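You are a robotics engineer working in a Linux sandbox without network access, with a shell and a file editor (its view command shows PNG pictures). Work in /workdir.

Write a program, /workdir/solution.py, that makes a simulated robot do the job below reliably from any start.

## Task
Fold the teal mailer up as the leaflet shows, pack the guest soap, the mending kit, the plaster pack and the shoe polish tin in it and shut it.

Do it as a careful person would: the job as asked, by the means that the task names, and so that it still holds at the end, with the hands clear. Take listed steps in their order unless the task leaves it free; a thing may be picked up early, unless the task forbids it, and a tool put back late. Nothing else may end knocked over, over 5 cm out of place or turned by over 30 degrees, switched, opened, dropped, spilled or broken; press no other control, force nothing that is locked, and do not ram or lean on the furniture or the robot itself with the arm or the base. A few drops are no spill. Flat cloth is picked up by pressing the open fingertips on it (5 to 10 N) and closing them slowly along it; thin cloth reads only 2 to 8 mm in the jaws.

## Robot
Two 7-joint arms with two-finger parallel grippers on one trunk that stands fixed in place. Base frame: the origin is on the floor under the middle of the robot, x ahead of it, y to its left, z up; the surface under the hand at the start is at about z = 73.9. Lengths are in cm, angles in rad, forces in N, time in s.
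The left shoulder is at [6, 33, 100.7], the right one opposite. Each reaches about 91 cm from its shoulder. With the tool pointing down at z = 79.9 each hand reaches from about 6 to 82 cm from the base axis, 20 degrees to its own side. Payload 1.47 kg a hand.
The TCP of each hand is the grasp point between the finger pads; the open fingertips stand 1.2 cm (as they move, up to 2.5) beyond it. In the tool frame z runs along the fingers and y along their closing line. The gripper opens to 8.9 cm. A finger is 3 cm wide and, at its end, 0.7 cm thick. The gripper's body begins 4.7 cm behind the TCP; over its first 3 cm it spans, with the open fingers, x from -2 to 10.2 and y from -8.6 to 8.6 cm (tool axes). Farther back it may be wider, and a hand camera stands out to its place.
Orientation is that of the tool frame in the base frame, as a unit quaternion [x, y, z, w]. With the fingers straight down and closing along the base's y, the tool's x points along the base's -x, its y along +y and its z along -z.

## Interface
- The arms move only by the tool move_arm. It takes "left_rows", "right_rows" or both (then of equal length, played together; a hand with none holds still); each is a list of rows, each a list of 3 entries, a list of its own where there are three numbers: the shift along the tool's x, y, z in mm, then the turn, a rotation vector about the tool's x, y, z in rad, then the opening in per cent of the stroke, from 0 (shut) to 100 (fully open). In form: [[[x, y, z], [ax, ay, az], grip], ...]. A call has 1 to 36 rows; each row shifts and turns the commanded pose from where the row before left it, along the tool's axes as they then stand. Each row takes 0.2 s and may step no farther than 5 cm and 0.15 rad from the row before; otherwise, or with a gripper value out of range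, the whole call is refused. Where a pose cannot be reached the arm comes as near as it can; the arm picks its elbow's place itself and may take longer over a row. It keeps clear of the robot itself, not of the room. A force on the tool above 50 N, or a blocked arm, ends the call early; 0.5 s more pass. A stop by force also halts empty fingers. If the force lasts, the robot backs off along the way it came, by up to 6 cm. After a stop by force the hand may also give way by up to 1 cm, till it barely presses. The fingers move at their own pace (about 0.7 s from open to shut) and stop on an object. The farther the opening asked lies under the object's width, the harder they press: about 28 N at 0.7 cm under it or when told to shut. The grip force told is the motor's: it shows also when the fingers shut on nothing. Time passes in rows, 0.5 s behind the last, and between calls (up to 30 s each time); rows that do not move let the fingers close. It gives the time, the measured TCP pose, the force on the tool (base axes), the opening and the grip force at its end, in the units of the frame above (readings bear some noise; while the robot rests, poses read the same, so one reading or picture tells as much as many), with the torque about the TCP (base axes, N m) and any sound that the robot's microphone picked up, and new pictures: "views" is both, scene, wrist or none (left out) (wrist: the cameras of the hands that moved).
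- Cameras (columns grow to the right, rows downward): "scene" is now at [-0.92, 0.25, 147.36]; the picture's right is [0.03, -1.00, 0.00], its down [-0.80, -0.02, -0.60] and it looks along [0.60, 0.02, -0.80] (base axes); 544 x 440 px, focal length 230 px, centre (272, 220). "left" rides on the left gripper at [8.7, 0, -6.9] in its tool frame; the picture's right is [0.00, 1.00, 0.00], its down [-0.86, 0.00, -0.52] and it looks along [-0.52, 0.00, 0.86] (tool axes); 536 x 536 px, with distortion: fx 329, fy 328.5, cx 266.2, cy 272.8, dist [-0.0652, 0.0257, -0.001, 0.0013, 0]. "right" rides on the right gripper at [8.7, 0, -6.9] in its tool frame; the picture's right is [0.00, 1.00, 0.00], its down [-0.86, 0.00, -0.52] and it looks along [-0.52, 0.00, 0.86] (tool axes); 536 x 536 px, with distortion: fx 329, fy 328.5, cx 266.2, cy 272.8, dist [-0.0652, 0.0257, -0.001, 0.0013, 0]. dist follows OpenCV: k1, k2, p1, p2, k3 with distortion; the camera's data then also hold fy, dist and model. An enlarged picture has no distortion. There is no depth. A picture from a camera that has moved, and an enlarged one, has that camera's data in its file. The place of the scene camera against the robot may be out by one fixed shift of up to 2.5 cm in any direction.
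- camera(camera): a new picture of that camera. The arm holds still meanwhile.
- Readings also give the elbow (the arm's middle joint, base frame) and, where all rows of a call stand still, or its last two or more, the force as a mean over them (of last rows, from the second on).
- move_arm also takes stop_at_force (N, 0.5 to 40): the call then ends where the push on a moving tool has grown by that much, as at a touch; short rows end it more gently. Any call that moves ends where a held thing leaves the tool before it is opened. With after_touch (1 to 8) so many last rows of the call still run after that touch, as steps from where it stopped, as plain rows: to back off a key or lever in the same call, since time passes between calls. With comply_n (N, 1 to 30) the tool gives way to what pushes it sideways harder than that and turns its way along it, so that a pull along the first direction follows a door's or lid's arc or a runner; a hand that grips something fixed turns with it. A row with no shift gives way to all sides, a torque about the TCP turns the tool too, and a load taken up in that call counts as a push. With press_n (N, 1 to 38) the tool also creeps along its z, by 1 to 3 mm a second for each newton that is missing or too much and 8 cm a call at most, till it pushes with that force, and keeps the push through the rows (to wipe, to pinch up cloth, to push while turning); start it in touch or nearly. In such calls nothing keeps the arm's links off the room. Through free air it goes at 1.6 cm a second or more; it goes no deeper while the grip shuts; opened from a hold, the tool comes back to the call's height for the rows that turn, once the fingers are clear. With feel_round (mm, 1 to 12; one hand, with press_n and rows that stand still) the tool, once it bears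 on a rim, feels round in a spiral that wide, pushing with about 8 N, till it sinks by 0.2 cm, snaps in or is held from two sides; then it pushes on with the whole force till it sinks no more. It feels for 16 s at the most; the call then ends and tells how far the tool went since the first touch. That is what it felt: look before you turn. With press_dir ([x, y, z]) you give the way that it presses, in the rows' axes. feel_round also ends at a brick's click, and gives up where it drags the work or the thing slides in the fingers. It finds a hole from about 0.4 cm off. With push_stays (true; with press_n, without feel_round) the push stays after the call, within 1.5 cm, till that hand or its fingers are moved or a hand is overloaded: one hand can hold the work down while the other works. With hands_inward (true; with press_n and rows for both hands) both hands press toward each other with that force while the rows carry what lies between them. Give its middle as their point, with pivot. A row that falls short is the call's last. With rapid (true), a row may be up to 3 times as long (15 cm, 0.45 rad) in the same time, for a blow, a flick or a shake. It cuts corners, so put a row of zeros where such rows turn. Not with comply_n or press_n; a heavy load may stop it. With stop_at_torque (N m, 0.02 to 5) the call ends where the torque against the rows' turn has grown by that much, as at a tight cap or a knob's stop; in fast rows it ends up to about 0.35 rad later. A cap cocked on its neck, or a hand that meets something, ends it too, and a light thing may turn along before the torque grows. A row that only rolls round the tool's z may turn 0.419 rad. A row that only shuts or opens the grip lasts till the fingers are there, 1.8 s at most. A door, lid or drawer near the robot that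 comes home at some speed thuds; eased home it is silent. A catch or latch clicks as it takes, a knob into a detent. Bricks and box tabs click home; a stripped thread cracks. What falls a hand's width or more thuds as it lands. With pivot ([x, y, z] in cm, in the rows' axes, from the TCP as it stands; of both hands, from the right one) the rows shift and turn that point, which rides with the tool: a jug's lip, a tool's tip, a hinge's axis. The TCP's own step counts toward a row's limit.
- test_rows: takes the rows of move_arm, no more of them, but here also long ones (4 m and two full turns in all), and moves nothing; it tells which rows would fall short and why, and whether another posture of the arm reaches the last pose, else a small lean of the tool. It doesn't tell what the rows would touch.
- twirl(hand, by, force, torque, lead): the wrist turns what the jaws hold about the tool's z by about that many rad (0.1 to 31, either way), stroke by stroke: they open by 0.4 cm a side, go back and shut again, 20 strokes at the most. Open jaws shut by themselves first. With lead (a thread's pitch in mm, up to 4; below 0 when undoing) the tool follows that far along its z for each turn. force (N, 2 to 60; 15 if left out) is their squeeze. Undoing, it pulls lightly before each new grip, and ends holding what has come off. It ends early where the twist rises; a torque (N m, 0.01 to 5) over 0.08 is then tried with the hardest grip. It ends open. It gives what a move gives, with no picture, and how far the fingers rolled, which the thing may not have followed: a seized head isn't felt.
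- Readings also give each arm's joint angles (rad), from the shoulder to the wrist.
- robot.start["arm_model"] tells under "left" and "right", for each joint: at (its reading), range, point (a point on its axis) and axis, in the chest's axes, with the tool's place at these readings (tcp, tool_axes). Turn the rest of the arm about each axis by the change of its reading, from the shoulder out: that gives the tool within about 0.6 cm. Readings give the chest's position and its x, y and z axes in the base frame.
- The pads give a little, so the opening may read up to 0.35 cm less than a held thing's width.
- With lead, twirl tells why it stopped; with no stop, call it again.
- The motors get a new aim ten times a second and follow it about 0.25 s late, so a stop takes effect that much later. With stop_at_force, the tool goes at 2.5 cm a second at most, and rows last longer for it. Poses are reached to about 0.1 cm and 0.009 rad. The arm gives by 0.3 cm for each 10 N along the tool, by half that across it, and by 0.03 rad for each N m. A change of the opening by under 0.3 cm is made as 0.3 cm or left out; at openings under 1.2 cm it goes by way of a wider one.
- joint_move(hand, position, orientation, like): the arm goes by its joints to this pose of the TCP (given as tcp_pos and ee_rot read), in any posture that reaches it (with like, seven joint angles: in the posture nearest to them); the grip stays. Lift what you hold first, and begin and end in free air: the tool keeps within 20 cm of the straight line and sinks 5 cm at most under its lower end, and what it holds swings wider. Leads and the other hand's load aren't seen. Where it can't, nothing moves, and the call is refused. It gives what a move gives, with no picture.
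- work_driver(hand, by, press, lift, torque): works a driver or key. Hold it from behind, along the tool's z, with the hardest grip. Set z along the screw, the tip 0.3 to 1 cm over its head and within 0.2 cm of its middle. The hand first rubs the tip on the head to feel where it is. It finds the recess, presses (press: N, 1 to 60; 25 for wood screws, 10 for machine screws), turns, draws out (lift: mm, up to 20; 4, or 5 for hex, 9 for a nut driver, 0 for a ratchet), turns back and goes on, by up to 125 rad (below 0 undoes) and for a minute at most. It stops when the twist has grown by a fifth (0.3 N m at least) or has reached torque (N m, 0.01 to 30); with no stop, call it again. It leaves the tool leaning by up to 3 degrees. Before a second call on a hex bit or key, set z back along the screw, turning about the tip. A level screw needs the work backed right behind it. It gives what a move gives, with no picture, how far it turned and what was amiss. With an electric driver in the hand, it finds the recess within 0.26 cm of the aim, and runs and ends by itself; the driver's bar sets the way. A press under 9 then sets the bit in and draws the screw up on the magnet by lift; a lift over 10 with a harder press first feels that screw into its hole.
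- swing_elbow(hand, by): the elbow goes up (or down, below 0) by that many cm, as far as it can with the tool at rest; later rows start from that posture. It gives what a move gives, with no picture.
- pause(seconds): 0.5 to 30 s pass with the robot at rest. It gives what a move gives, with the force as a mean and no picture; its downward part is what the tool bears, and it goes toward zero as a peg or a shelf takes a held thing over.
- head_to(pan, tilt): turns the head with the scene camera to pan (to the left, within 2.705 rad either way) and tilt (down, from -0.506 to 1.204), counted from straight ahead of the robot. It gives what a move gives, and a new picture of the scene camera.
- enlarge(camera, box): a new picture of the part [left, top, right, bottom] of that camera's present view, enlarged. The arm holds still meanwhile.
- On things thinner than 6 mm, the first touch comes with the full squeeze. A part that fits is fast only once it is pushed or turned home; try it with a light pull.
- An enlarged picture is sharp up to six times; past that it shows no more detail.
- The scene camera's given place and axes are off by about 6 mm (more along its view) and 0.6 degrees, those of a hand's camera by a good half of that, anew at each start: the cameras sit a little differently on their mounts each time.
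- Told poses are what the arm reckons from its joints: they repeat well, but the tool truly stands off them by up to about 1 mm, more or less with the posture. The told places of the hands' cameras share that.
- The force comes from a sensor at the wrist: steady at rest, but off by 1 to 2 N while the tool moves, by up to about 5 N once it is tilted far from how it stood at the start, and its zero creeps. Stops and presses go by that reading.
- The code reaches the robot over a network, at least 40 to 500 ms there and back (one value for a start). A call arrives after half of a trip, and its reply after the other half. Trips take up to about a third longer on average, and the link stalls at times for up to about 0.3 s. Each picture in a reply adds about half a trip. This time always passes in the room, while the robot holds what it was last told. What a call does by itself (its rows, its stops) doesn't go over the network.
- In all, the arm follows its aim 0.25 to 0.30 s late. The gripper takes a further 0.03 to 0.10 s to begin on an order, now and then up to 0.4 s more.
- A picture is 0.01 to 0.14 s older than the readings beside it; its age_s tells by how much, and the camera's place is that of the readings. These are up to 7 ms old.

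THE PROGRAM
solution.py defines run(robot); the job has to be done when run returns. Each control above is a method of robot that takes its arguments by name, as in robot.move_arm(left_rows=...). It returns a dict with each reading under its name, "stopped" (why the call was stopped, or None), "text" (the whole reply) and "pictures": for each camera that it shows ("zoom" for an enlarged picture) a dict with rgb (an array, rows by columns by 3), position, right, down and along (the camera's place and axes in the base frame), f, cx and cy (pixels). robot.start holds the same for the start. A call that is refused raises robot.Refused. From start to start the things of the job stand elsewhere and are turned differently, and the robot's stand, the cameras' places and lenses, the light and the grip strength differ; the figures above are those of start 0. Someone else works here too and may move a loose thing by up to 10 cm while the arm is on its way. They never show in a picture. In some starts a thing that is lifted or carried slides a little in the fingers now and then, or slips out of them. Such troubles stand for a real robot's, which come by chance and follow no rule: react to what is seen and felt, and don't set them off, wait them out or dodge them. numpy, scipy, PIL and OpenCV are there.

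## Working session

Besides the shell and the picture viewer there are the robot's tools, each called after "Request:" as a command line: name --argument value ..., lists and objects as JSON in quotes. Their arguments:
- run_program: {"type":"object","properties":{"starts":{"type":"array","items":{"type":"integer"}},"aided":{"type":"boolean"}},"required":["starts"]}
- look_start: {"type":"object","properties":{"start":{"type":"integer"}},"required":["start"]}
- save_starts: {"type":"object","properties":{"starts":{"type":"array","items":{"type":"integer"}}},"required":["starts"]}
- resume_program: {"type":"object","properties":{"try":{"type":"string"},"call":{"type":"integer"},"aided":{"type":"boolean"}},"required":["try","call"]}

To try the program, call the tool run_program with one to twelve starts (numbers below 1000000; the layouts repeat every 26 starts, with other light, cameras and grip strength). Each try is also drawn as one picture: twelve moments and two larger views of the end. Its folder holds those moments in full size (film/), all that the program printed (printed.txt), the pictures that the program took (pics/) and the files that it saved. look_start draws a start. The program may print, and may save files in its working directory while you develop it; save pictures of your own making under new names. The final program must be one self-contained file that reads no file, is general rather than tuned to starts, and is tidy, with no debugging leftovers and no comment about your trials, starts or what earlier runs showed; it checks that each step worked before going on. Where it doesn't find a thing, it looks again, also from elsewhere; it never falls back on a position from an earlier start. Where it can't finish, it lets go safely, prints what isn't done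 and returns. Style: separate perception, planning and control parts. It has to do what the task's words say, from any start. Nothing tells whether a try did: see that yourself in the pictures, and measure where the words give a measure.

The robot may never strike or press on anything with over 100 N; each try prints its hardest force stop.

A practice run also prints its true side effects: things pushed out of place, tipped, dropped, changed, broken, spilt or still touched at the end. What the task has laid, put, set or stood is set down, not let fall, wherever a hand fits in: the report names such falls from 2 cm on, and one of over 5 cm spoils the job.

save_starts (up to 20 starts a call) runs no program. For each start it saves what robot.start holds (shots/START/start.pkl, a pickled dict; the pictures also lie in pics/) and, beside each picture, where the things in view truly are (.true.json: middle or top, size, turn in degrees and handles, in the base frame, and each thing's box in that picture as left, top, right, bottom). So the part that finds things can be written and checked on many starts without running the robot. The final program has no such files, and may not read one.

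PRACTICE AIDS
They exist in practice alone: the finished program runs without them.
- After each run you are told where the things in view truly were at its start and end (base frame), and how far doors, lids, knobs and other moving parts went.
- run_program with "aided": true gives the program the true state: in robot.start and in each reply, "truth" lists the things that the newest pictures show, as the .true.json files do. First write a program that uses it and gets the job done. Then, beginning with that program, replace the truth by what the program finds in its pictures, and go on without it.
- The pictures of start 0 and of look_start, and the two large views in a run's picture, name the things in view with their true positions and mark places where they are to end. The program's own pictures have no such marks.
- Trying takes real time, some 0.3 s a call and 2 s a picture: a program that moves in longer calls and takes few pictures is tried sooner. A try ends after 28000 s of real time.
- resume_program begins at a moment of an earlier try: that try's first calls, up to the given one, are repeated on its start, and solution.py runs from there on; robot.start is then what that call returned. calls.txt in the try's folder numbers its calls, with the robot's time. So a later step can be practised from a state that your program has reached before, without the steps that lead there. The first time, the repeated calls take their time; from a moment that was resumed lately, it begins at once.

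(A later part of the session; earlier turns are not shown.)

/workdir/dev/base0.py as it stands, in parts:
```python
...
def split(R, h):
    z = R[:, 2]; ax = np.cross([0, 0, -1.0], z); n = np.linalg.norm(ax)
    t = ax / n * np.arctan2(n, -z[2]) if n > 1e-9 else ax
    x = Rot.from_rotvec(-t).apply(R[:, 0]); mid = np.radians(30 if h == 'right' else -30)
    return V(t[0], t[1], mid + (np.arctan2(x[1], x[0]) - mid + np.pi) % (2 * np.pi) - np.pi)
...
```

Request:
run_program --starts '[104,105,106,107,108,109,110,115,117,120]'

```text
start 104: the program ran to its end; ended at 789 s after 337 calls; force stops 0; side effects: none; picture: runs/055_start104/film.png
truly, at the start (base frame, cm): teal mailer middle [50.1, 3.7, 73.5], turned -86.0 degrees; guest soap middle [52.0, 36.0, 74.3], turned 112.0 degrees; teal mailer inside top [50.5, 3.7, 73.7], turned -86.0 degrees; mending kit middle [61.9, 24.0, 74.2], turned 136.0 degrees; plaster pack middle [44.0, -29.6, 74.2], turned -74.0 degrees; shoe polish tin middle [64.4, -31.6, 74.2], turned -98.0 degrees; teal mailer right inner wall middle [51.5, -15.6, 73.5], turned to 0.0 degrees (shut 90.0, open 0.0); teal mailer right front ear middle [42.7, -8.5, 73.5], turned to -0.0 degrees (shut 90.0, open 0.0); teal mailer right wall top middle [51.3, -12.3, 73.5], turned to 0.0 degrees (shut 90.0, open 0.0); teal mailer left front ear middle [41.0, 14.7, 73.5], turned to -0.0 degrees (shut 90.0, open 0.0); teal mailer right outer wall middle [51.0, -8.9, 73.5], turned to -0.0 degrees (shut 90.0, open 0.0); teal mailer left inner wall middle [48.8, 23.0, 73.5], turned to 0.0 degrees (shut 90.0, open 0.0); teal mailer left wall top middle [49.0, 19.7, 73.5], turned to 0.0 degrees (shut 90.0, open 0.0); teal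 mailer left outer wall middle [49.2, 16.3, 73.5], turned to -0.0 degrees (shut 90.0, open 0.0); teal mailer right back ear middle [59.2, -7.3, 73.5], turned to 0.0 degrees (shut 90.0, open 0.0); teal mailer left back ear middle [57.6, 15.9, 73.5], turned to 0.0 degrees (shut 90.0, open 0.0)
truly, at the end (base frame, cm): teal mailer middle [51.7, 0.1, 73.5], turned -90.0 degrees; mending kit middle [49.9, 4.1, 74.5], turned 90.0 degrees; teal mailer left wall top middle [51.8, 9.4, 79.6], turned to 92.0 degrees (shut 90.0, open 0.0); teal mailer right wall top middle [51.7, -9.1, 79.6], turned to 92.7 degrees (shut 90.0, open 0.0); teal mailer left outer wall middle [51.8, 9.7, 76.6], turned to 89.6 degrees (shut 90.0, open 0.0); teal mailer right outer wall middle [51.7, -9.5, 76.6], turned to 89.6 degrees (shut 90.0, open 0.0); teal mailer left inner wall middle [51.8, 9.0, 76.6], turned to 87.3 degrees (shut 90.0, open 0.0); teal mailer left lid wing middle [51.9, 8.5, 77.2], turned to 91.7 degrees (shut 90.0, open 0.0); teal mailer right inner wall middle [51.7, -8.8, 76.6], turned to 86.6 degrees (shut 90.0, open 0.0); teal mailer right lid wing middle [51.8, -8.2, 77.1], turned to 91.8 degrees (shut 90.0, open 0.0)
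truly, parts that move: teal mailer right inner wall turns from 90 (shut) to 0 (open) degrees: 0 at the start, 0 to 109.3 on the way, 86.6 at the end; teal mailer right front ear turns from 90 (shut) to 0 (open) degrees: -0 at the start, -28.9 to 172 on the way, 89.5 at the end; teal mailer right wall top turns from 90 (shut) to 0 (open) degrees: 0 at the start, 0 to 98.1 on the way, 92.7 at the end; teal mailer left front ear turns from 90 (shut) to 0 (open) degrees: -0 at the start, -28.9 to 172 on the way, 89.5 at the end; teal mailer right outer wall turns from 90 (shut) to 0 (open) degrees: -0 at the start, -0 to 90.4 on the way, 89.6 at the end; teal mailer left inner wall turns from 90 (shut) to 0 (open) degrees: 0 at the start, 0 to 100.2 on the way, 87.3 at the end; teal mailer left wall top turns from 90 (shut) to 0 (open) degrees: 0 at the start, 0 to 98 on the way, 92 at the end; teal mailer left outer wall turns from 90 (shut) to 0 (open) degrees: -0 at the start, -0 to 90.4 on the way, 89.6 at the end
The mailer is folded, packed and shut.

start 105: the program ran to its end; ended at 794 s after 327 calls; force stops 0; side effects: none; picture: runs/055_start105/film.png
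truly, at the start (base frame, cm): teal mailer middle [59.8, 0.6, 75.0], turned -113.0 degrees; guest soap middle [62.6, 37.7, 75.7], turned -55.0 degrees; teal mailer inside top [60.2, 0.5, 75.1], turned -113.0 degrees; mending kit middle [82.1, 18.9, 75.7], turned 149.0 degrees; plaster pack middle [67.3, -32.3, 75.7], turned -25.0 degrees; shoe polish tin middle [51.6, -26.3, 75.7], turned 16.0 degrees; teal mailer right front ear middle [47.7, -6.9, 75.0], turned to -0.0 degrees (shut 90.0, open 0.0); teal mailer right inner wall middle [52.4, -17.3, 75.0], turned to 0.0 degrees (shut 90.0, open 0.0); teal mailer right wall top middle [53.6, -14.2, 75.0], turned to 0.0 degrees (shut 90.0, open 0.0); teal mailer right outer wall middle [54.9, -11.1, 75.0], turned to -0.0 degrees (shut 90.0, open 0.0); teal mailer right back ear middle [63.0, -13.3, 75.0], turned to 0.0 degrees (shut 90.0, open 0.0); teal mailer left front ear middle [56.6, 14.5, 75.0], turned to -0.0 degrees (shut 90.0, open 0.0); teal mailer front wall middle [52.0, 3.9, 75.0], turned to 0.0 degrees (shut 90.0, open 0.0); teal mailer back wall middle [67.6, -2.6, 75.0], turned to -0.0 degrees (shut 90.0, open 0.0); teal mailer left outer wall middle [64.6, 12.3, 75.0], turned to -0.0 degrees (shut 90.0, open 0.0); teal mailer left wall top middle [65.9, 15.4, 75.0], turned to 0.0 degrees (shut 90.0, open 0.0)
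truly, at the end (base frame, cm): teal mailer middle [52.3, 0.0, 75.0], turned -92.0 degrees; mending kit middle [50.5, 4.0, 76.0], turned 87.0 degrees; teal mailer right wall top middle [52.0, -9.3, 81.1], turned to 92.8 degrees (shut 90.0, open 0.0); teal mailer left wall top middle [52.6, 9.2, 81.1], turned to 91.6 degrees (shut 90.0, open 0.0); teal mailer right outer wall middle [52.0, -9.6, 78.1], turned to 89.6 degrees (shut 90.0, open 0.0); teal mailer left outer wall middle [52.6, 9.6, 78.1], turned to 89.6 degrees (shut 90.0, open 0.0); teal mailer right inner wall middle [52.0, -8.9, 78.1], turned to 86.5 degrees (shut 90.0, open 0.0); teal mailer left inner wall middle [52.6, 8.8, 78.1], turned to 87.7 degrees (shut 90.0, open 0.0); teal mailer right lid wing middle [52.1, -8.4, 78.6], turned to 91.9 degrees (shut 90.0, open 0.0); teal mailer left lid wing middle [52.7, 8.3, 78.6], turned to 91.4 degrees (shut 90.0, open 0.0)
truly, parts that move: teal mailer right front ear turns from 90 (shut) to 0 (open) degrees: -0 at the start, -26 to 172 on the way, 89.5 at the end; teal mailer right inner wall turns from 90 (shut) to 0 (open) degrees: 0 at the start, 0 to 107.9 on the way, 86.5 at the end; teal mailer right wall top turns from 90 (shut) to 0 (open) degrees: 0 at the start, 0 to 98.3 on the way, 92.8 at the end; teal mailer right outer wall turns from 90 (shut) to 0 (open) degrees: -0 at the start, -0 to 90.4 on the way, 89.6 at the end; teal mailer right back ear turns from 90 (shut) to 0 (open) degrees: 0 at the start, -0.9 to 163.4 on the way, 89.5 at the end; teal mailer left front ear turns from 90 (shut) to 0 (open) degrees: -0 at the start, -26 to 172 on the way, 89.5 at the end; teal mailer front wall turns from 90 (shut) to 0 (open) degrees: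 0 at the start, 0 to 146.5 on the way, 89.3 at the end; teal mailer back wall turns from 90 (shut) to 0 (open) degrees: -0 at the start, -0 to 91.3 on the way, 91 at the end
The mailer is folded, packed and shut.

start 106: the program ran to its end; ended at 787 s after 340 calls; force stops 0; side effects: none; picture: runs/055_start106/film.png
truly, at the start (base frame, cm): teal mailer middle [66.5, -2.9, 74.3], turned 99.0 degrees; guest soap middle [72.9, 18.5, 75.0], turned 80.0 degrees; teal mailer inside top [66.1, -3.0, 74.4], turned 99.0 degrees; mending kit middle [72.7, 34.7, 75.0], turned -115.0 degrees; plaster pack middle [64.3, -33.1, 75.0], turned -171.0 degrees; shoe polish tin middle [60.4, -40.6, 75.0], turned -49.0 degrees; teal mailer left lid wing middle [51.6, -16.0, 74.3], turned to 0.0 degrees (shut 90.0, open 0.0); teal mailer left back ear middle [60.1, -15.7, 74.3], turned to 0.0 degrees (shut 90.0, open 0.0); teal mailer left inner wall middle [69.5, -22.0, 74.3], turned to 0.0 degrees (shut 90.0, open 0.0); teal mailer left wall top middle [68.9, -18.8, 74.3], turned to 0.0 degrees (shut 90.0, open 0.0); teal mailer left outer wall middle [68.4, -15.4, 74.3], turned to -0.0 degrees (shut 90.0, open 0.0); teal mailer right lid wing middle [48.3, 5.1, 74.3], turned to 0.0 degrees (shut 90.0, open 0.0); teal mailer lid middle [49.9, -5.5, 74.3], turned to -0.0 degrees (shut 90.0, open 0.0); teal mailer back wall middle [58.1, -4.2, 74.3], turned to -0.0 degrees (shut 90.0, open 0.0); teal mailer right back ear middle [56.5, 7.3, 74.3], turned to 0.0 degrees (shut 90.0, open 0.0); teal mailer tuck flap middle [42.1, -6.7, 74.3], turned to -0.0 degrees (shut 90.0, open 0.0)
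truly, at the end (base frame, cm): teal mailer middle [53.8, -0.1, 74.3], turned -90.0 degrees; mending kit middle [52.1, 3.8, 75.3], turned 90.0 degrees; teal mailer right wall top middle [53.8, -9.3, 80.4], turned to 88.4 degrees (shut 90.0, open 0.0); teal mailer left wall top middle [53.9, 9.2, 80.4], turned to 92.1 degrees (shut 90.0, open 0.0); teal mailer right outer wall middle [53.8, -9.7, 77.3], turned to 89.5 degrees (shut 90.0, open 0.0); teal mailer left outer wall middle [53.9, 9.5, 77.3], turned to 89.6 degrees (shut 90.0, open 0.0); teal mailer right inner wall middle [53.8, -9.0, 77.4], turned to 90.9 degrees (shut 90.0, open 0.0); teal mailer left inner wall middle [53.9, 8.8, 77.3], turned to 87.3 degrees (shut 90.0, open 0.0); teal mailer right lid wing middle [53.9, -8.5, 77.9], turned to 91.3 degrees (shut 90.0, open 0.0); teal mailer left lid wing middle [54.0, 8.3, 77.9], turned to 90.9 degrees (shut 90.0, open 0.0)
truly, parts that move: teal mailer left lid wing turns from 90 (shut) to 0 (open) degrees: 0 at the start, -0.8 to 172 on the way, 90.9 at the end; teal mailer left back ear turns from 90 (shut) to 0 (open) degrees: 0 at the start, -1 to 163.7 on the way, 89.5 at the end; teal mailer left inner wall turns from 90 (shut) to 0 (open) degrees: 0 at the start, 0 to 109.1 on the way, 87.3 at the end; teal mailer left wall top turns from 90 (shut) to 0 (open) degrees: 0 at the start, 0 to 98.7 on the way, 92.1 at the end; teal mailer left outer wall turns from 90 (shut) to 0 (open) degrees: -0 at the start, -0 to 90.4 on the way, 89.6 at the end; teal mailer right lid wing turns from 90 (shut) to 0 (open) degrees: 0 at the start, -5.8 to 172 on the way, 91.3 at the end; teal mailer lid turns from 90 (shut) to 0 (open) degrees: -0 at the start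, -27.4 to 91.5 on the way, 91.5 at the end; teal mailer back wall turns from 90 (shut) to 0 (open) degrees: -0 at the start, -0.3 to 91 on the way, 91 at the end
The mailer is folded, packed and shut.

start 107: the program ran to its end; ended at 715 s after 333 calls; force stops 0; side effects: none; picture: runs/055_start107/film.png
truly, at the start (base frame, cm): teal mailer middle [55.9, -7.3, 73.4], turned -88.0 degrees; guest soap middle [53.7, 21.1, 74.1], turned -120.0 degrees; teal mailer inside top [56.3, -7.2, 73.5], turned -88.0 degrees; mending kit middle [80.1, 25.5, 74.1], turned 43.0 degrees; plaster pack middle [51.2, -49.0, 74.1], turned 21.0 degrees; shoe polish tin middle [60.1, -41.2, 74.1], turned -43.0 degrees; teal mailer left front ear middle [47.2, 4.1, 73.4], turned to -0.0 degrees (shut 90.0, open 0.0); teal mailer left wall top middle [55.4, 8.8, 73.4], turned to 0.0 degrees (shut 90.0, open 0.0); teal mailer left outer wall middle [55.5, 5.4, 73.4], turned to -0.0 degrees (shut 90.0, open 0.0); teal mailer left inner wall middle [55.3, 12.1, 73.4], turned to 0.0 degrees (shut 90.0, open 0.0); teal mailer right inner wall middle [56.6, -26.6, 73.4], turned to 0.0 degrees (shut 90.0, open 0.0); teal mailer right front ear middle [48.0, -19.1, 73.4], turned to -0.0 degrees (shut 90.0, open 0.0); teal mailer right wall top middle [56.4, -23.3, 73.4], turned to 0.0 degrees (shut 90.0, open 0.0); teal mailer front wall middle [47.5, -7.5, 73.4], turned to 0.0 degrees (shut 90.0, open 0.0); teal mailer right outer wall middle [56.3, -19.9, 73.4], turned to -0.0 degrees (shut 90.0, open 0.0); teal mailer left back ear middle [63.8, 4.6, 73.4], turned to 0.0 degrees (shut 90.0, open 0.0)
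truly, at the end (base frame, cm): teal mailer middle [52.0, -0.3, 73.4], turned -90.0 degrees; mending kit middle [50.0, 3.7, 74.4], turned -91.0 degrees; teal mailer right wall top middle [52.0, -9.6, 79.5], turned to 92.9 degrees (shut 90.0, open 0.0); teal mailer left wall top middle [52.0, 9.0, 79.5], turned to 91.9 degrees (shut 90.0, open 0.0); teal mailer right outer wall middle [52.0, -9.9, 76.4], turned to 89.6 degrees (shut 90.0, open 0.0); teal mailer left outer wall middle [52.0, 9.3, 76.4], turned to 89.6 degrees (shut 90.0, open 0.0); teal mailer right inner wall middle [52.0, -9.2, 76.4], turned to 86.4 degrees (shut 90.0, open 0.0); teal mailer right lid wing middle [52.1, -8.7, 77.0], turned to 90.8 degrees (shut 90.0, open 0.0); teal mailer left inner wall middle [52.0, 8.6, 76.5], turned to 87.4 degrees (shut 90.0, open 0.0); teal mailer left lid wing middle [52.1, 8.1, 77.0], turned to 90.6 degrees (shut 90.0, open 0.0)
truly, parts that move: teal mailer left front ear turns from 90 (shut) to 0 (open) degrees: -0 at the start, -28 to 172 on the way, 89.5 at the end; teal mailer left wall top turns from 90 (shut) to 0 (open) degrees: 0 at the start, 0 to 96.1 on the way, 91.9 at the end; teal mailer left outer wall turns from 90 (shut) to 0 (open) degrees: -0 at the start, -0.2 to 90.4 on the way, 89.6 at the end; teal mailer left inner wall turns from 90 (shut) to 0 (open) degrees: 0 at the start, 0 to 109.3 on the way, 87.4 at the end; teal mailer right inner wall turns from 90 (shut) to 0 (open) degrees: 0 at the start, 0 to 108.6 on the way, 86.4 at the end; teal mailer right front ear turns from 90 (shut) to 0 (open) degrees: -0 at the start, -28 to 172 on the way, 89.5 at the end; teal mailer right wall top turns from 90 (shut) to 0 (open) degrees: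 0 at the start, 0 to 98.6 on the way, 92.9 at the end; teal mailer front wall turns from 90 (shut) to 0 (open) degrees: 0 at the start, 0 to 147.4 on the way, 89.3 at the end
The mailer is folded, packed and shut.

start 108: the program ran to its end; ended at 869 s after 360 calls; force stops 0; side effects: none; picture: runs/055_start108/film.png
truly, at the start (base frame, cm): teal mailer middle [59.0, 8.1, 74.9], turned 140.0 degrees; guest soap middle [52.4, 38.3, 75.6], turned -27.0 degrees; teal mailer inside top [58.7, 7.8, 75.0], turned 140.0 degrees; mending kit middle [75.1, 42.7, 75.6], turned -140.0 degrees; plaster pack middle [65.7, -15.0, 75.6], turned 115.0 degrees; shoe polish tin middle [57.9, -20.7, 75.6], turned 37.0 degrees; teal mailer tuck flap middle [43.0, -10.7, 74.9], turned to -0.0 degrees (shut 90.0, open 0.0); teal mailer lid middle [48.1, -4.7, 74.9], turned to -0.0 degrees (shut 90.0, open 0.0); teal mailer left lid wing middle [56.3, -11.6, 74.9], turned to 0.0 degrees (shut 90.0, open 0.0); teal mailer right lid wing middle [40.0, 2.2, 74.9], turned to 0.0 degrees (shut 90.0, open 0.0); teal mailer back wall middle [53.5, 1.6, 74.9], turned to -0.0 degrees (shut 90.0, open 0.0); teal mailer left back ear middle [62.5, -5.8, 74.9], turned to 0.0 degrees (shut 90.0, open 0.0); teal mailer right back ear middle [44.7, 9.2, 74.9], turned to 0.0 degrees (shut 90.0, open 0.0); teal mailer right inner wall middle [44.2, 20.6, 74.9], turned to 0.0 degrees (shut 90.0, open 0.0); teal mailer right wall top middle [46.7, 18.4, 74.9], turned to 0.0 degrees (shut 90.0, open 0.0); teal mailer left outer wall middle [68.6, -0.1, 74.9], turned to -0.0 degrees (shut 90.0, open 0.0)
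truly, at the end (base frame, cm): teal mailer middle [51.8, -0.3, 74.9], turned -91.0 degrees; mending kit middle [50.2, 3.7, 75.9], turned -93.0 degrees; teal mailer right wall top middle [51.6, -9.5, 81.0], turned to 92.3 degrees (shut 90.0, open 0.0); teal mailer left wall top middle [52.0, 9.0, 81.0], turned to 91.8 degrees (shut 90.0, open 0.0); teal mailer right outer wall middle [51.6, -9.9, 78.0], turned to 89.6 degrees (shut 90.0, open 0.0); teal mailer right inner wall middle [51.6, -9.1, 78.0], turned to 87.1 degrees (shut 90.0, open 0.0); teal mailer left outer wall middle [52.0, 9.3, 78.0], turned to 89.6 degrees (shut 90.0, open 0.0); teal mailer right lid wing middle [51.7, -8.7, 78.5], turned to 91.3 degrees (shut 90.0, open 0.0); teal mailer left inner wall middle [52.0, 8.6, 78.0], turned to 87.5 degrees (shut 90.0, open 0.0); teal mailer left lid wing middle [52.1, 8.1, 78.5], turned to 91.8 degrees (shut 90.0, open 0.0)
truly, parts that move: teal mailer tuck flap turns from 90 (shut) to 0 (open) degrees: -0 at the start, -1 to 113.4 on the way, 88.1 at the end; teal mailer lid turns from 90 (shut) to 0 (open) degrees: -0 at the start, -25 to 91.5 on the way, 91.5 at the end; teal mailer left lid wing turns from 90 (shut) to 0 (open) degrees: 0 at the start, -1 to 172 on the way, 91.8 at the end; teal mailer right lid wing turns from 90 (shut) to 0 (open) degrees: 0 at the start, -5.3 to 172 on the way, 91.3 at the end; teal mailer back wall turns from 90 (shut) to 0 (open) degrees: -0 at the start, -0.4 to 91.3 on the way, 91 at the end; teal mailer left back ear turns from 90 (shut) to 0 (open) degrees: 0 at the start, -1.1 to 167.1 on the way, 89.5 at the end; teal mailer right back ear turns from 90 (shut) to 0 (open) degrees: 0 at the start, -1.1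 to 157 on the way, 89.5 at the end; teal mailer right inner wall turns from 90 (shut) to 0 (open) degrees: 0 at the start, 0 to 110 on the way, 87.1 at the end
Setback: stopped in row 6 (right hand): the held thing left the tool; the commanded pose is now the measured one
The mailer is folded, packed and shut.

start 109: the program ran to its end; ended at 770 s after 315 calls; force stops 0; side effects: none; picture: runs/055_start109/film.png
truly, at the start (base frame, cm): teal mailer middle [49.5, 0.8, 73.3], turned -83.0 degrees; guest soap middle [49.1, 38.0, 74.1], turned -96.0 degrees; teal mailer inside top [49.9, 0.8, 73.5], turned -83.0 degrees; mending kit middle [61.7, 39.1, 74.0], turned -28.0 degrees; plaster pack middle [46.4, -35.4, 74.0], turned 122.0 degrees; shoe polish tin middle [41.4, -20.6, 74.0], turned -130.0 degrees; teal mailer left inner wall middle [47.1, 20.0, 73.3], turned to 0.0 degrees (shut 90.0, open 0.0); teal mailer right inner wall middle [52.0, -18.4, 73.3], turned to 0.0 degrees (shut 90.0, open 0.0); teal mailer right wall top middle [51.5, -15.1, 73.3], turned to 0.0 degrees (shut 90.0, open 0.0); teal mailer right front ear middle [42.7, -11.8, 73.3], turned to -0.0 degrees (shut 90.0, open 0.0); teal mailer right outer wall middle [51.1, -11.8, 73.3], turned to -0.0 degrees (shut 90.0, open 0.0); teal mailer left wall top middle [47.5, 16.7, 73.3], turned to 0.0 degrees (shut 90.0, open 0.0); teal mailer left outer wall middle [48.0, 13.3, 73.3], turned to -0.0 degrees (shut 90.0, open 0.0); teal mailer left front ear middle [39.8, 11.3, 73.3], turned to -0.0 degrees (shut 90.0, open 0.0); teal mailer right back ear middle [59.2, -9.7, 73.3], turned to 0.0 degrees (shut 90.0, open 0.0); teal mailer left back ear middle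 [56.3, 13.4, 73.3], turned to 0.0 degrees (shut 90.0, open 0.0)
truly, at the end (base frame, cm): mending kit middle [47.4, 4.2, 74.3], turned -93.0 degrees; teal mailer left wall top middle [49.6, 9.4, 79.4], turned to 92.1 degrees (shut 90.0, open 0.0); teal mailer right wall top middle [49.1, -9.2, 79.4], turned to 92.8 degrees (shut 90.0, open 0.0); teal mailer left outer wall middle [49.7, 9.7, 76.4], turned to 89.6 degrees (shut 90.0, open 0.0); teal mailer right outer wall middle [49.1, -9.5, 76.4], turned to 89.6 degrees (shut 90.0, open 0.0); teal mailer left inner wall middle [49.6, 9.0, 76.4], turned to 87.3 degrees (shut 90.0, open 0.0); teal mailer left lid wing middle [49.7, 8.5, 77.0], turned to 91.6 degrees (shut 90.0, open 0.0); teal mailer right inner wall middle [49.1, -8.8, 76.4], turned to 86.5 degrees (shut 90.0, open 0.0); teal mailer right lid wing middle [49.2, -8.3, 77.0], turned to 91.4 degrees (shut 90.0, open 0.0)
truly, parts that move: teal mailer left inner wall turns from 90 (shut) to 0 (open) degrees: 0 at the start, 0 to 108.8 on the way, 87.3 at the end; teal mailer right inner wall turns from 90 (shut) to 0 (open) degrees: 0 at the start, 0 to 109.4 on the way, 86.5 at the end; teal mailer right wall top turns from 90 (shut) to 0 (open) degrees: 0 at the start, 0 to 98.2 on the way, 92.8 at the end; teal mailer right front ear turns from 90 (shut) to 0 (open) degrees: -0 at the start, -32.7 to 172 on the way, 89.5 at the end; teal mailer right outer wall turns from 90 (shut) to 0 (open) degrees: -0 at the start, -0 to 90.4 on the way, 89.6 at the end; teal mailer left wall top turns from 90 (shut) to 0 (open) degrees: 0 at the start, 0 to 98.7 on the way, 92.1 at the end; teal mailer left outer wall turns from 90 (shut) to 0 (open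) degrees: -0 at the start, -0 to 90.4 on the way, 89.6 at the end; teal mailer left front ear turns from 90 (shut) to 0 (open) degrees: -0 at the start, -32.7 to 171.8 on the way, 89.5 at the end
The mailer is folded, packed and shut.

start 110: the program ran to its end; ended at 755 s after 344 calls; force stops 0; side effects: none; picture: runs/055_start110/film.png
truly, at the start (base frame, cm): teal mailer middle [51.9, 0.7, 74.8], turned -72.0 degrees; guest soap middle [56.6, 22.8, 75.5], turned 40.0 degrees; teal mailer inside top [52.3, 0.8, 74.9], turned -72.0 degrees; mending kit middle [69.3, 23.6, 75.5], turned -103.0 degrees; plaster pack middle [66.1, -36.9, 75.5], turned 150.0 degrees; shoe polish tin middle [70.8, -12.0, 75.5], turned -112.0 degrees; teal mailer left wall top middle [47.1, 16.0, 74.8], turned to 0.0 degrees (shut 90.0, open 0.0); teal mailer left inner wall middle [46.1, 19.1, 74.8], turned to 0.0 degrees (shut 90.0, open 0.0); teal mailer left outer wall middle [48.1, 12.7, 74.8], turned to -0.0 degrees (shut 90.0, open 0.0); teal mailer left front ear middle [40.5, 9.3, 74.8], turned to -0.0 degrees (shut 90.0, open 0.0); teal mailer right front ear middle [47.5, -12.9, 74.8], turned to -0.0 degrees (shut 90.0, open 0.0); teal mailer left back ear middle [56.4, 14.3, 74.8], turned to 0.0 degrees (shut 90.0, open 0.0); teal mailer right outer wall middle [55.7, -11.4, 74.8], turned to -0.0 degrees (shut 90.0, open 0.0); teal mailer right wall top middle [56.8, -14.6, 74.8], turned to 0.0 degrees (shut 90.0, open 0.0); teal mailer front wall middle [43.9, -1.9, 74.8], turned to 0.0 degrees (shut 90.0, open 0.0); teal mailer right inner wall middle [57.8, -17.8, 74.8], turned to 0.0 degrees (shut 90.0, open 0.0)
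truly, at the end (base frame, cm): mending kit middle [49.4, 3.8, 75.8], turned 93.0 degrees; teal mailer left wall top middle [51.0, 9.5, 80.9], turned to 91.9 degrees (shut 90.0, open 0.0); teal mailer right wall top middle [51.9, -9.0, 80.9], turned to 89.8 degrees (shut 90.0, open 0.0); teal mailer left outer wall middle [51.0, 9.8, 77.9], turned to 89.6 degrees (shut 90.0, open 0.0); teal mailer right outer wall middle [52.0, -9.4, 77.9], turned to 89.5 degrees (shut 90.0, open 0.0); teal mailer left inner wall middle [51.1, 9.1, 77.9], turned to 87.4 degrees (shut 90.0, open 0.0); teal mailer left lid wing middle [51.2, 8.6, 78.4], turned to 91.2 degrees (shut 90.0, open 0.0); teal mailer right inner wall middle [51.9, -8.6, 77.9], turned to 89.5 degrees (shut 90.0, open 0.0); teal mailer right lid wing middle [52.0, -8.2, 78.4], turned to 91.1 degrees (shut 90.0, open 0.0)
truly, parts that move: teal mailer left wall top turns from 90 (shut) to 0 (open) degrees: 0 at the start, 0 to 99.3 on the way, 91.9 at the end; teal mailer left inner wall turns from 90 (shut) to 0 (open) degrees: 0 at the start, 0 to 109.8 on the way, 87.4 at the end; teal mailer left outer wall turns from 90 (shut) to 0 (open) degrees: -0 at the start, -0 to 90.4 on the way, 89.6 at the end; teal mailer left front ear turns from 90 (shut) to 0 (open) degrees: -0 at the start, -25 to 172 on the way, 89.5 at the end; teal mailer right front ear turns from 90 (shut) to 0 (open) degrees: -0 at the start, -25 to 172 on the way, 89.5 at the end; teal mailer left back ear turns from 90 (shut) to 0 (open) degrees: 0 at the start, -1.1 to 166.4 on the way, 89.5 at the end; teal mailer right outer wall turns from 90 (shut) to 0 (open) degrees: -0 at the start, -0 to 90.5 on the way, 89.5 at the end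; teal mailer right wall top turns from 90 (shut) to 0 (open) degrees: 0 at the start, 0 to 98.3 on the way, 89.8 at the end
The mailer is folded, packed and shut.

start 115: the program ran to its end; ended at 791 s after 349 calls; force stops 0; side effects: none; picture: runs/055_start115/film.png
truly, at the start (base frame, cm): teal mailer middle [60.4, 8.3, 75.1], turned -120.0 degrees; guest soap middle [52.2, 49.3, 75.8], turned -129.0 degrees; teal mailer inside top [60.7, 8.1, 75.2], turned -120.0 degrees; mending kit middle [60.4, 33.0, 75.8], turned 52.0 degrees; plaster pack middle [87.5, -14.4, 75.8], turned -168.0 degrees; shoe polish tin middle [64.2, -23.4, 75.8], turned -155.0 degrees; teal mailer right inner wall middle [50.8, -8.5, 75.1], turned to 0.0 degrees (shut 90.0, open 0.0); teal mailer right wall top middle [52.5, -5.6, 75.1], turned to 0.0 degrees (shut 90.0, open 0.0); teal mailer right outer wall middle [54.1, -2.7, 75.1], turned to -0.0 degrees (shut 90.0, open 0.0); teal mailer left front ear middle [58.9, 22.5, 75.1], turned to -0.0 degrees (shut 90.0, open 0.0); teal mailer right front ear middle [47.4, 2.3, 75.1], turned to -0.0 degrees (shut 90.0, open 0.0); teal mailer right back ear middle [61.9, -5.9, 75.1], turned to 0.0 degrees (shut 90.0, open 0.0); teal mailer left inner wall middle [70.0, 25.1, 75.1], turned to 0.0 degrees (shut 90.0, open 0.0); teal mailer left wall top middle [68.3, 22.2, 75.1], turned to 0.0 degrees (shut 90.0, open 0.0); teal mailer front wall middle [53.1, 12.5, 75.1], turned to 0.0 degrees (shut 90.0, open 0.0); teal mailer left outer wall middle [66.7, 19.3, 75.1], turned to -0.0 degrees (shut 90.0, open 0.0)
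truly, at the end (base frame, cm): teal mailer middle [53.8, 0.3, 75.1], turned -89.0 degrees; mending kit middle [51.9, 4.5, 76.1], turned -89.0 degrees; teal mailer left wall top middle [53.7, 9.6, 81.2], turned to 90.6 degrees (shut 90.0, open 0.0); teal mailer right wall top middle [53.9, -9.0, 81.2], turned to 89.3 degrees (shut 90.0, open 0.0); teal mailer left outer wall middle [53.7, 9.9, 78.2], turned to 89.5 degrees (shut 90.0, open 0.0); teal mailer right outer wall middle [53.9, -9.3, 78.2], turned to 89.5 degrees (shut 90.0, open 0.0); teal mailer left inner wall middle [53.8, 9.2, 78.2], turned to 88.7 degrees (shut 90.0, open 0.0); teal mailer left lid wing middle [53.9, 8.7, 78.7], turned to 90.6 degrees (shut 90.0, open 0.0); teal mailer right inner wall middle [53.9, -8.6, 78.2], turned to 90.0 degrees (shut 90.0, open 0.0); teal mailer right lid wing middle [54.0, -8.1, 78.7], turned to 91.0 degrees (shut 90.0, open 0.0)
truly, parts that move: teal mailer right inner wall turns from 90 (shut) to 0 (open) degrees: 0 at the start, 0 to 110 on the way, 90 at the end; teal mailer right wall top turns from 90 (shut) to 0 (open) degrees: 0 at the start, 0 to 98.1 on the way, 89.3 at the end; teal mailer right outer wall turns from 90 (shut) to 0 (open) degrees: -0 at the start, -0 to 90.4 on the way, 89.5 at the end; teal mailer left front ear turns from 90 (shut) to 0 (open) degrees: -0 at the start, -24.1 to 170.9 on the way, 89.5 at the end; teal mailer right front ear turns from 90 (shut) to 0 (open) degrees: -0 at the start, -24.1 to 172 on the way, 89.5 at the end; teal mailer right back ear turns from 90 (shut) to 0 (open) degrees: 0 at the start, -1.1 to 159.1 on the way, 89.5 at the end; teal mailer left inner wall turns from 90 (shut) to 0 (open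) degrees: 0 at the start, 0 to 109.8 on the way, 88.7 at the end; teal mailer left wall top turns from 90 (shut) to 0 (open) degrees: 0 at the start, 0 to 98.4 on the way, 90.6 at the end
The mailer is folded, packed and shut.

start 117: the program ran to its end; ended at 745 s after 349 calls; force stops 0; side effects: none; picture: runs/055_start117/film.png
truly, at the start (base frame, cm): teal mailer middle [58.5, -2.8, 74.9], turned -162.0 degrees; guest soap middle [55.2, 23.9, 75.7], turned -80.0 degrees; teal mailer inside top [58.6, -3.2, 75.1], turned -162.0 degrees; mending kit middle [67.5, 30.7, 75.6], turned -82.0 degrees; plaster pack middle [57.1, -49.4, 75.6], turned -121.0 degrees; shoe polish tin middle [45.2, -34.6, 75.6], turned 43.0 degrees; teal mailer right front ear middle [44.8, 1.4, 74.9], turned to -0.0 degrees (shut 90.0, open 0.0); teal mailer front wall middle [55.8, 5.2, 74.9], turned to 0.0 degrees (shut 90.0, open 0.0); teal mailer right back ear middle [50.0, -14.4, 74.9], turned to 0.0 degrees (shut 90.0, open 0.0); teal mailer right inner wall middle [40.1, -8.9, 74.9], turned to -0.0 degrees (shut 90.0, open 0.0); teal mailer right lid wing middle [53.6, -22.1, 74.9], turned to 0.0 degrees (shut 90.0, open 0.0); teal mailer right wall top middle [43.2, -7.9, 74.9], turned to -0.0 degrees (shut 90.0, open 0.0); teal mailer right outer wall middle [46.4, -6.8, 74.9], turned to -0.0 degrees (shut 90.0, open 0.0); teal mailer left front ear middle [66.9, 8.7, 74.9], turned to -0.0 degrees (shut 90.0, open 0.0); teal mailer back wall middle [61.1, -10.9, 74.9], turned to -0.0 degrees (shut 90.0, open 0.0); teal mailer lid middle [63.7, -18.7, 74.9], turned to -0.0 degrees (shut 90.0, open 0.0)
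truly, at the end (base frame, cm): teal mailer middle [52.2, 0.4, 74.9], turned -91.0 degrees; mending kit middle [50.4, 4.3, 75.9], turned 89.0 degrees; teal mailer left wall top middle [52.4, 9.6, 81.1], turned to 86.4 degrees (shut 90.0, open 0.0); teal mailer right wall top middle [52.1, -8.9, 81.0], turned to 92.8 degrees (shut 90.0, open 0.0); teal mailer left outer wall middle [52.4, 10.0, 78.0], turned to 89.6 degrees (shut 90.0, open 0.0); teal mailer left inner wall middle [52.4, 9.3, 78.1], turned to 92.9 degrees (shut 90.0, open 0.0); teal mailer left lid wing middle [52.5, 8.8, 78.6], turned to 91.0 degrees (shut 90.0, open 0.0); teal mailer right outer wall middle [52.1, -9.2, 78.0], turned to 89.6 degrees (shut 90.0, open 0.0); teal mailer right inner wall middle [52.1, -8.5, 78.0], turned to 86.5 degrees (shut 90.0, open 0.0); teal mailer right lid wing middle [52.2, -8.1, 78.6], turned to 90.5 degrees (shut 90.0, open 0.0)
truly, parts that move: teal mailer right front ear turns from 90 (shut) to 0 (open) degrees: -0 at the start, -24.9 to 171.2 on the way, 89.5 at the end; teal mailer front wall turns from 90 (shut) to 0 (open) degrees: 0 at the start, 0 to 146.1 on the way, 89.3 at the end; teal mailer right back ear turns from 90 (shut) to 0 (open) degrees: 0 at the start, -1 to 162.9 on the way, 89.5 at the end; teal mailer right inner wall turns from 90 (shut) to 0 (open) degrees: -0 at the start, -0 to 108 on the way, 86.5 at the end; teal mailer right lid wing turns from 90 (shut) to 0 (open) degrees: 0 at the start, -4.9 to 172 on the way, 90.5 at the end; teal mailer right wall top turns from 90 (shut) to 0 (open) degrees: -0 at the start, -0 to 98.2 on the way, 92.8 at the end; teal mailer right outer wall turns from 90 (shut) to 0 (open) degrees: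 -0 at the start, -0 to 90.4 on the way, 89.6 at the end; teal mailer left front ear turns from 90 (shut) to 0 (open) degrees: -0 at the start, -24.9 to 170 on the way, 89.5 at the end
Setback: stopped in row 18 (left hand): the held thing left the tool; the commanded pose is now the measured one
Setback: stopped in row 20 (left hand): the held thing left the tool; the commanded pose is now the measured one
The mailer is folded, packed and shut.

start 120: the program ran to its end; ended at 738 s after 324 calls; force stops 0; side effects: none; picture: runs/055_start120/film.png
truly, at the start (base frame, cm): teal mailer middle [59.4, 0.3, 74.0], turned -86.0 degrees; guest soap middle [55.0, 39.0, 74.7], turned 125.0 degrees; teal mailer inside top [59.8, 0.4, 74.1], turned -86.0 degrees; mending kit middle [74.9, 21.3, 74.7], turned 133.0 degrees; plaster pack middle [50.8, -31.6, 74.7], turned 171.0 degrees; shoe polish tin middle [76.2, -18.4, 74.7], turned 16.0 degrees; teal mailer left inner wall middle [58.0, 19.7, 74.0], turned to 0.0 degrees (shut 90.0, open 0.0); teal mailer right front ear middle [52.0, -11.9, 74.0], turned to -0.0 degrees (shut 90.0, open 0.0); teal mailer left front ear middle [50.3, 11.3, 74.0], turned to -0.0 degrees (shut 90.0, open 0.0); teal mailer left wall top middle [58.2, 16.3, 74.0], turned to 0.0 degrees (shut 90.0, open 0.0); teal mailer left outer wall middle [58.5, 13.0, 74.0], turned to -0.0 degrees (shut 90.0, open 0.0); teal mailer right inner wall middle [60.8, -19.0, 74.0], turned to 0.0 degrees (shut 90.0, open 0.0); teal mailer right wall top middle [60.6, -15.7, 74.0], turned to 0.0 degrees (shut 90.0, open 0.0); teal mailer right outer wall middle [60.3, -12.3, 74.0], turned to -0.0 degrees (shut 90.0, open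 0.0); teal mailer front wall middle [51.0, -0.3, 74.0], turned to 0.0 degrees (shut 90.0, open 0.0); teal mailer left back ear middle [66.8, 12.5, 74.0], turned to 0.0 degrees (shut 90.0, open 0.0)
truly, at the end (base frame, cm): teal mailer middle [52.6, 0.0, 74.0], turned -92.0 degrees; mending kit middle [50.8, 4.1, 75.0], turned 87.0 degrees; teal mailer right wall top middle [52.2, -9.3, 80.1], turned to 92.8 degrees (shut 90.0, open 0.0); teal mailer left wall top middle [53.0, 9.2, 80.1], turned to 91.9 degrees (shut 90.0, open 0.0); teal mailer right outer wall middle [52.2, -9.6, 77.1], turned to 89.6 degrees (shut 90.0, open 0.0); teal mailer left outer wall middle [53.0, 9.6, 77.1], turned to 89.6 degrees (shut 90.0, open 0.0); teal mailer right inner wall middle [52.3, -8.9, 77.0], turned to 86.5 degrees (shut 90.0, open 0.0); teal mailer left inner wall middle [52.9, 8.8, 77.1], turned to 87.4 degrees (shut 90.0, open 0.0); teal mailer right lid wing middle [52.4, -8.5, 77.6], turned to 91.0 degrees (shut 90.0, open 0.0); teal mailer left lid wing middle [53.0, 8.4, 77.6], turned to 91.1 degrees (shut 90.0, open 0.0)
truly, parts that move: teal mailer left inner wall turns from 90 (shut) to 0 (open) degrees: 0 at the start, 0 to 109.3 on the way, 87.4 at the end; teal mailer right front ear turns from 90 (shut) to 0 (open) degrees: -0 at the start, -26.9 to 169.4 on the way, 89.5 at the end; teal mailer left front ear turns from 90 (shut) to 0 (open) degrees: -0 at the start, -26.9 to 172 on the way, 89.5 at the end; teal mailer left wall top turns from 90 (shut) to 0 (open) degrees: 0 at the start, 0 to 97.6 on the way, 91.9 at the end; teal mailer left outer wall turns from 90 (shut) to 0 (open) degrees: -0 at the start, -0 to 90.4 on the way, 89.6 at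 the end; teal mailer right inner wall turns from 90 (shut) to 0 (open) degrees: 0 at the start, 0 to 107.9 on the way, 86.5 at the end; teal mailer right wall top turns from 90 (shut) to 0 (open) degrees: 0 at the start, 0 to 98.2 on the way, 92.8 at the end; teal mailer right outer wall turns from 90 (shut) to 0 (open) degrees: -0 at the start, -0 to 90.4 on the way, 89.6 at the end
The mailer is folded, packed and shut.
```

```bash
cd /workdir; cp solution.py old/solution_055.py; ls runs/055_start117 runs/055_start117/film; ls runs/055_start117/pics | tail -30
```

```text
runs/055_start117:
calls.txt
film
film.png
pics
printed.txt
solution.py

runs/055_start117/film:
00_0s.png
01_23s.png
02_59s.png
03_88s.png
04_130s.png
05_174s.png
06_245s.png
07_307s.png
08_427s.png
09_533s.png
10_702s.png
11_745s.png
335_zoom.json
335_zoom.png
345_right.json
345_right.png
349_zoom.json
349_zoom.png
360_right.json
360_right.png
364_zoom.json
364_zoom.png
373_zoom.json
373_zoom.png
374_right.json
374_right.png
375_zoom.json
375_zoom.png
378_zoom.json
378_zoom.png
386_zoom.json
386_zoom.png
387_right.json
387_right.png
389_zoom.json
389_zoom.png
393_zoom.json
393_zoom.png
394_right.json
394_right.png
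397_zoom.json
397_zoom.png
```

View /workdir/runs/055_start117/film.png

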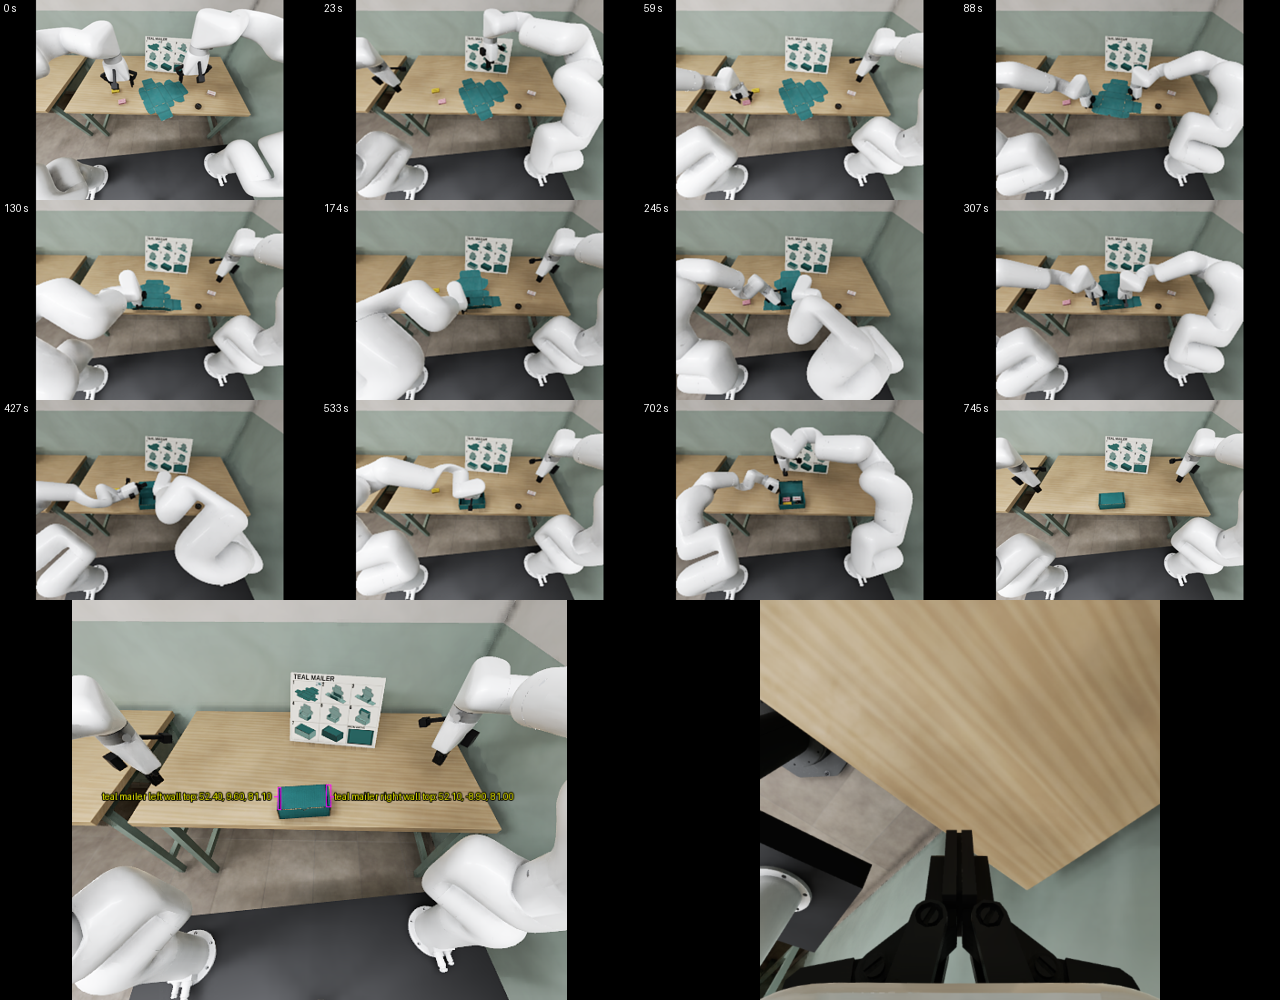

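```bash
cd /workdir && cat > dev/ends.py <<'E'
"""montage of close-ups before and after shutting: dev/ends.py RUN"""
import sys,glob,os
from PIL import Image, ImageDraw
runs=sorted(glob.glob(f'/workdir/runs/{sys.argv[1]}_start*'))
tiles=[]
for r in runs:
    fs=sorted(glob.glob(r+'/pics/*.png'),key=lambda f:int(os.path.basename(f).split('_')[0]))
    wr=[i for i,f in enumerate(fs) if 'zoom' not in f and 'scene' not in f]
    before=[f for f in fs[:wr[-3]] if 'zoom' in f][-1]; after=[f for f in fs if 'zoom' in f][-1]
    t=Image.new('RGB',(260,420))
    for k,f in enumerate((before,after)):
        im=Image.open(f).convert('RGB'); w,h=im.size
        t.paste(im.crop((int(w*.25),int(h*.3),int(w*.75),int(h*.8))).resize((260,210)),(0,210*k))
    ImageDraw.Draw(t).text((3,3),r.split('start')[-1],fill='red'); tiles.append(t)
n=6 if len(tiles)>10 else 5
m=Image.new('RGB',(260*n,420*((len(tiles)+n-1)//n)))
for i,t in enumerate(tiles): m.paste(t,(260*(i%n),420*(i//n)))
m.save('/tmp/m.png')
E
python3 dev/ends.py 055
```

```text
(no output)
```

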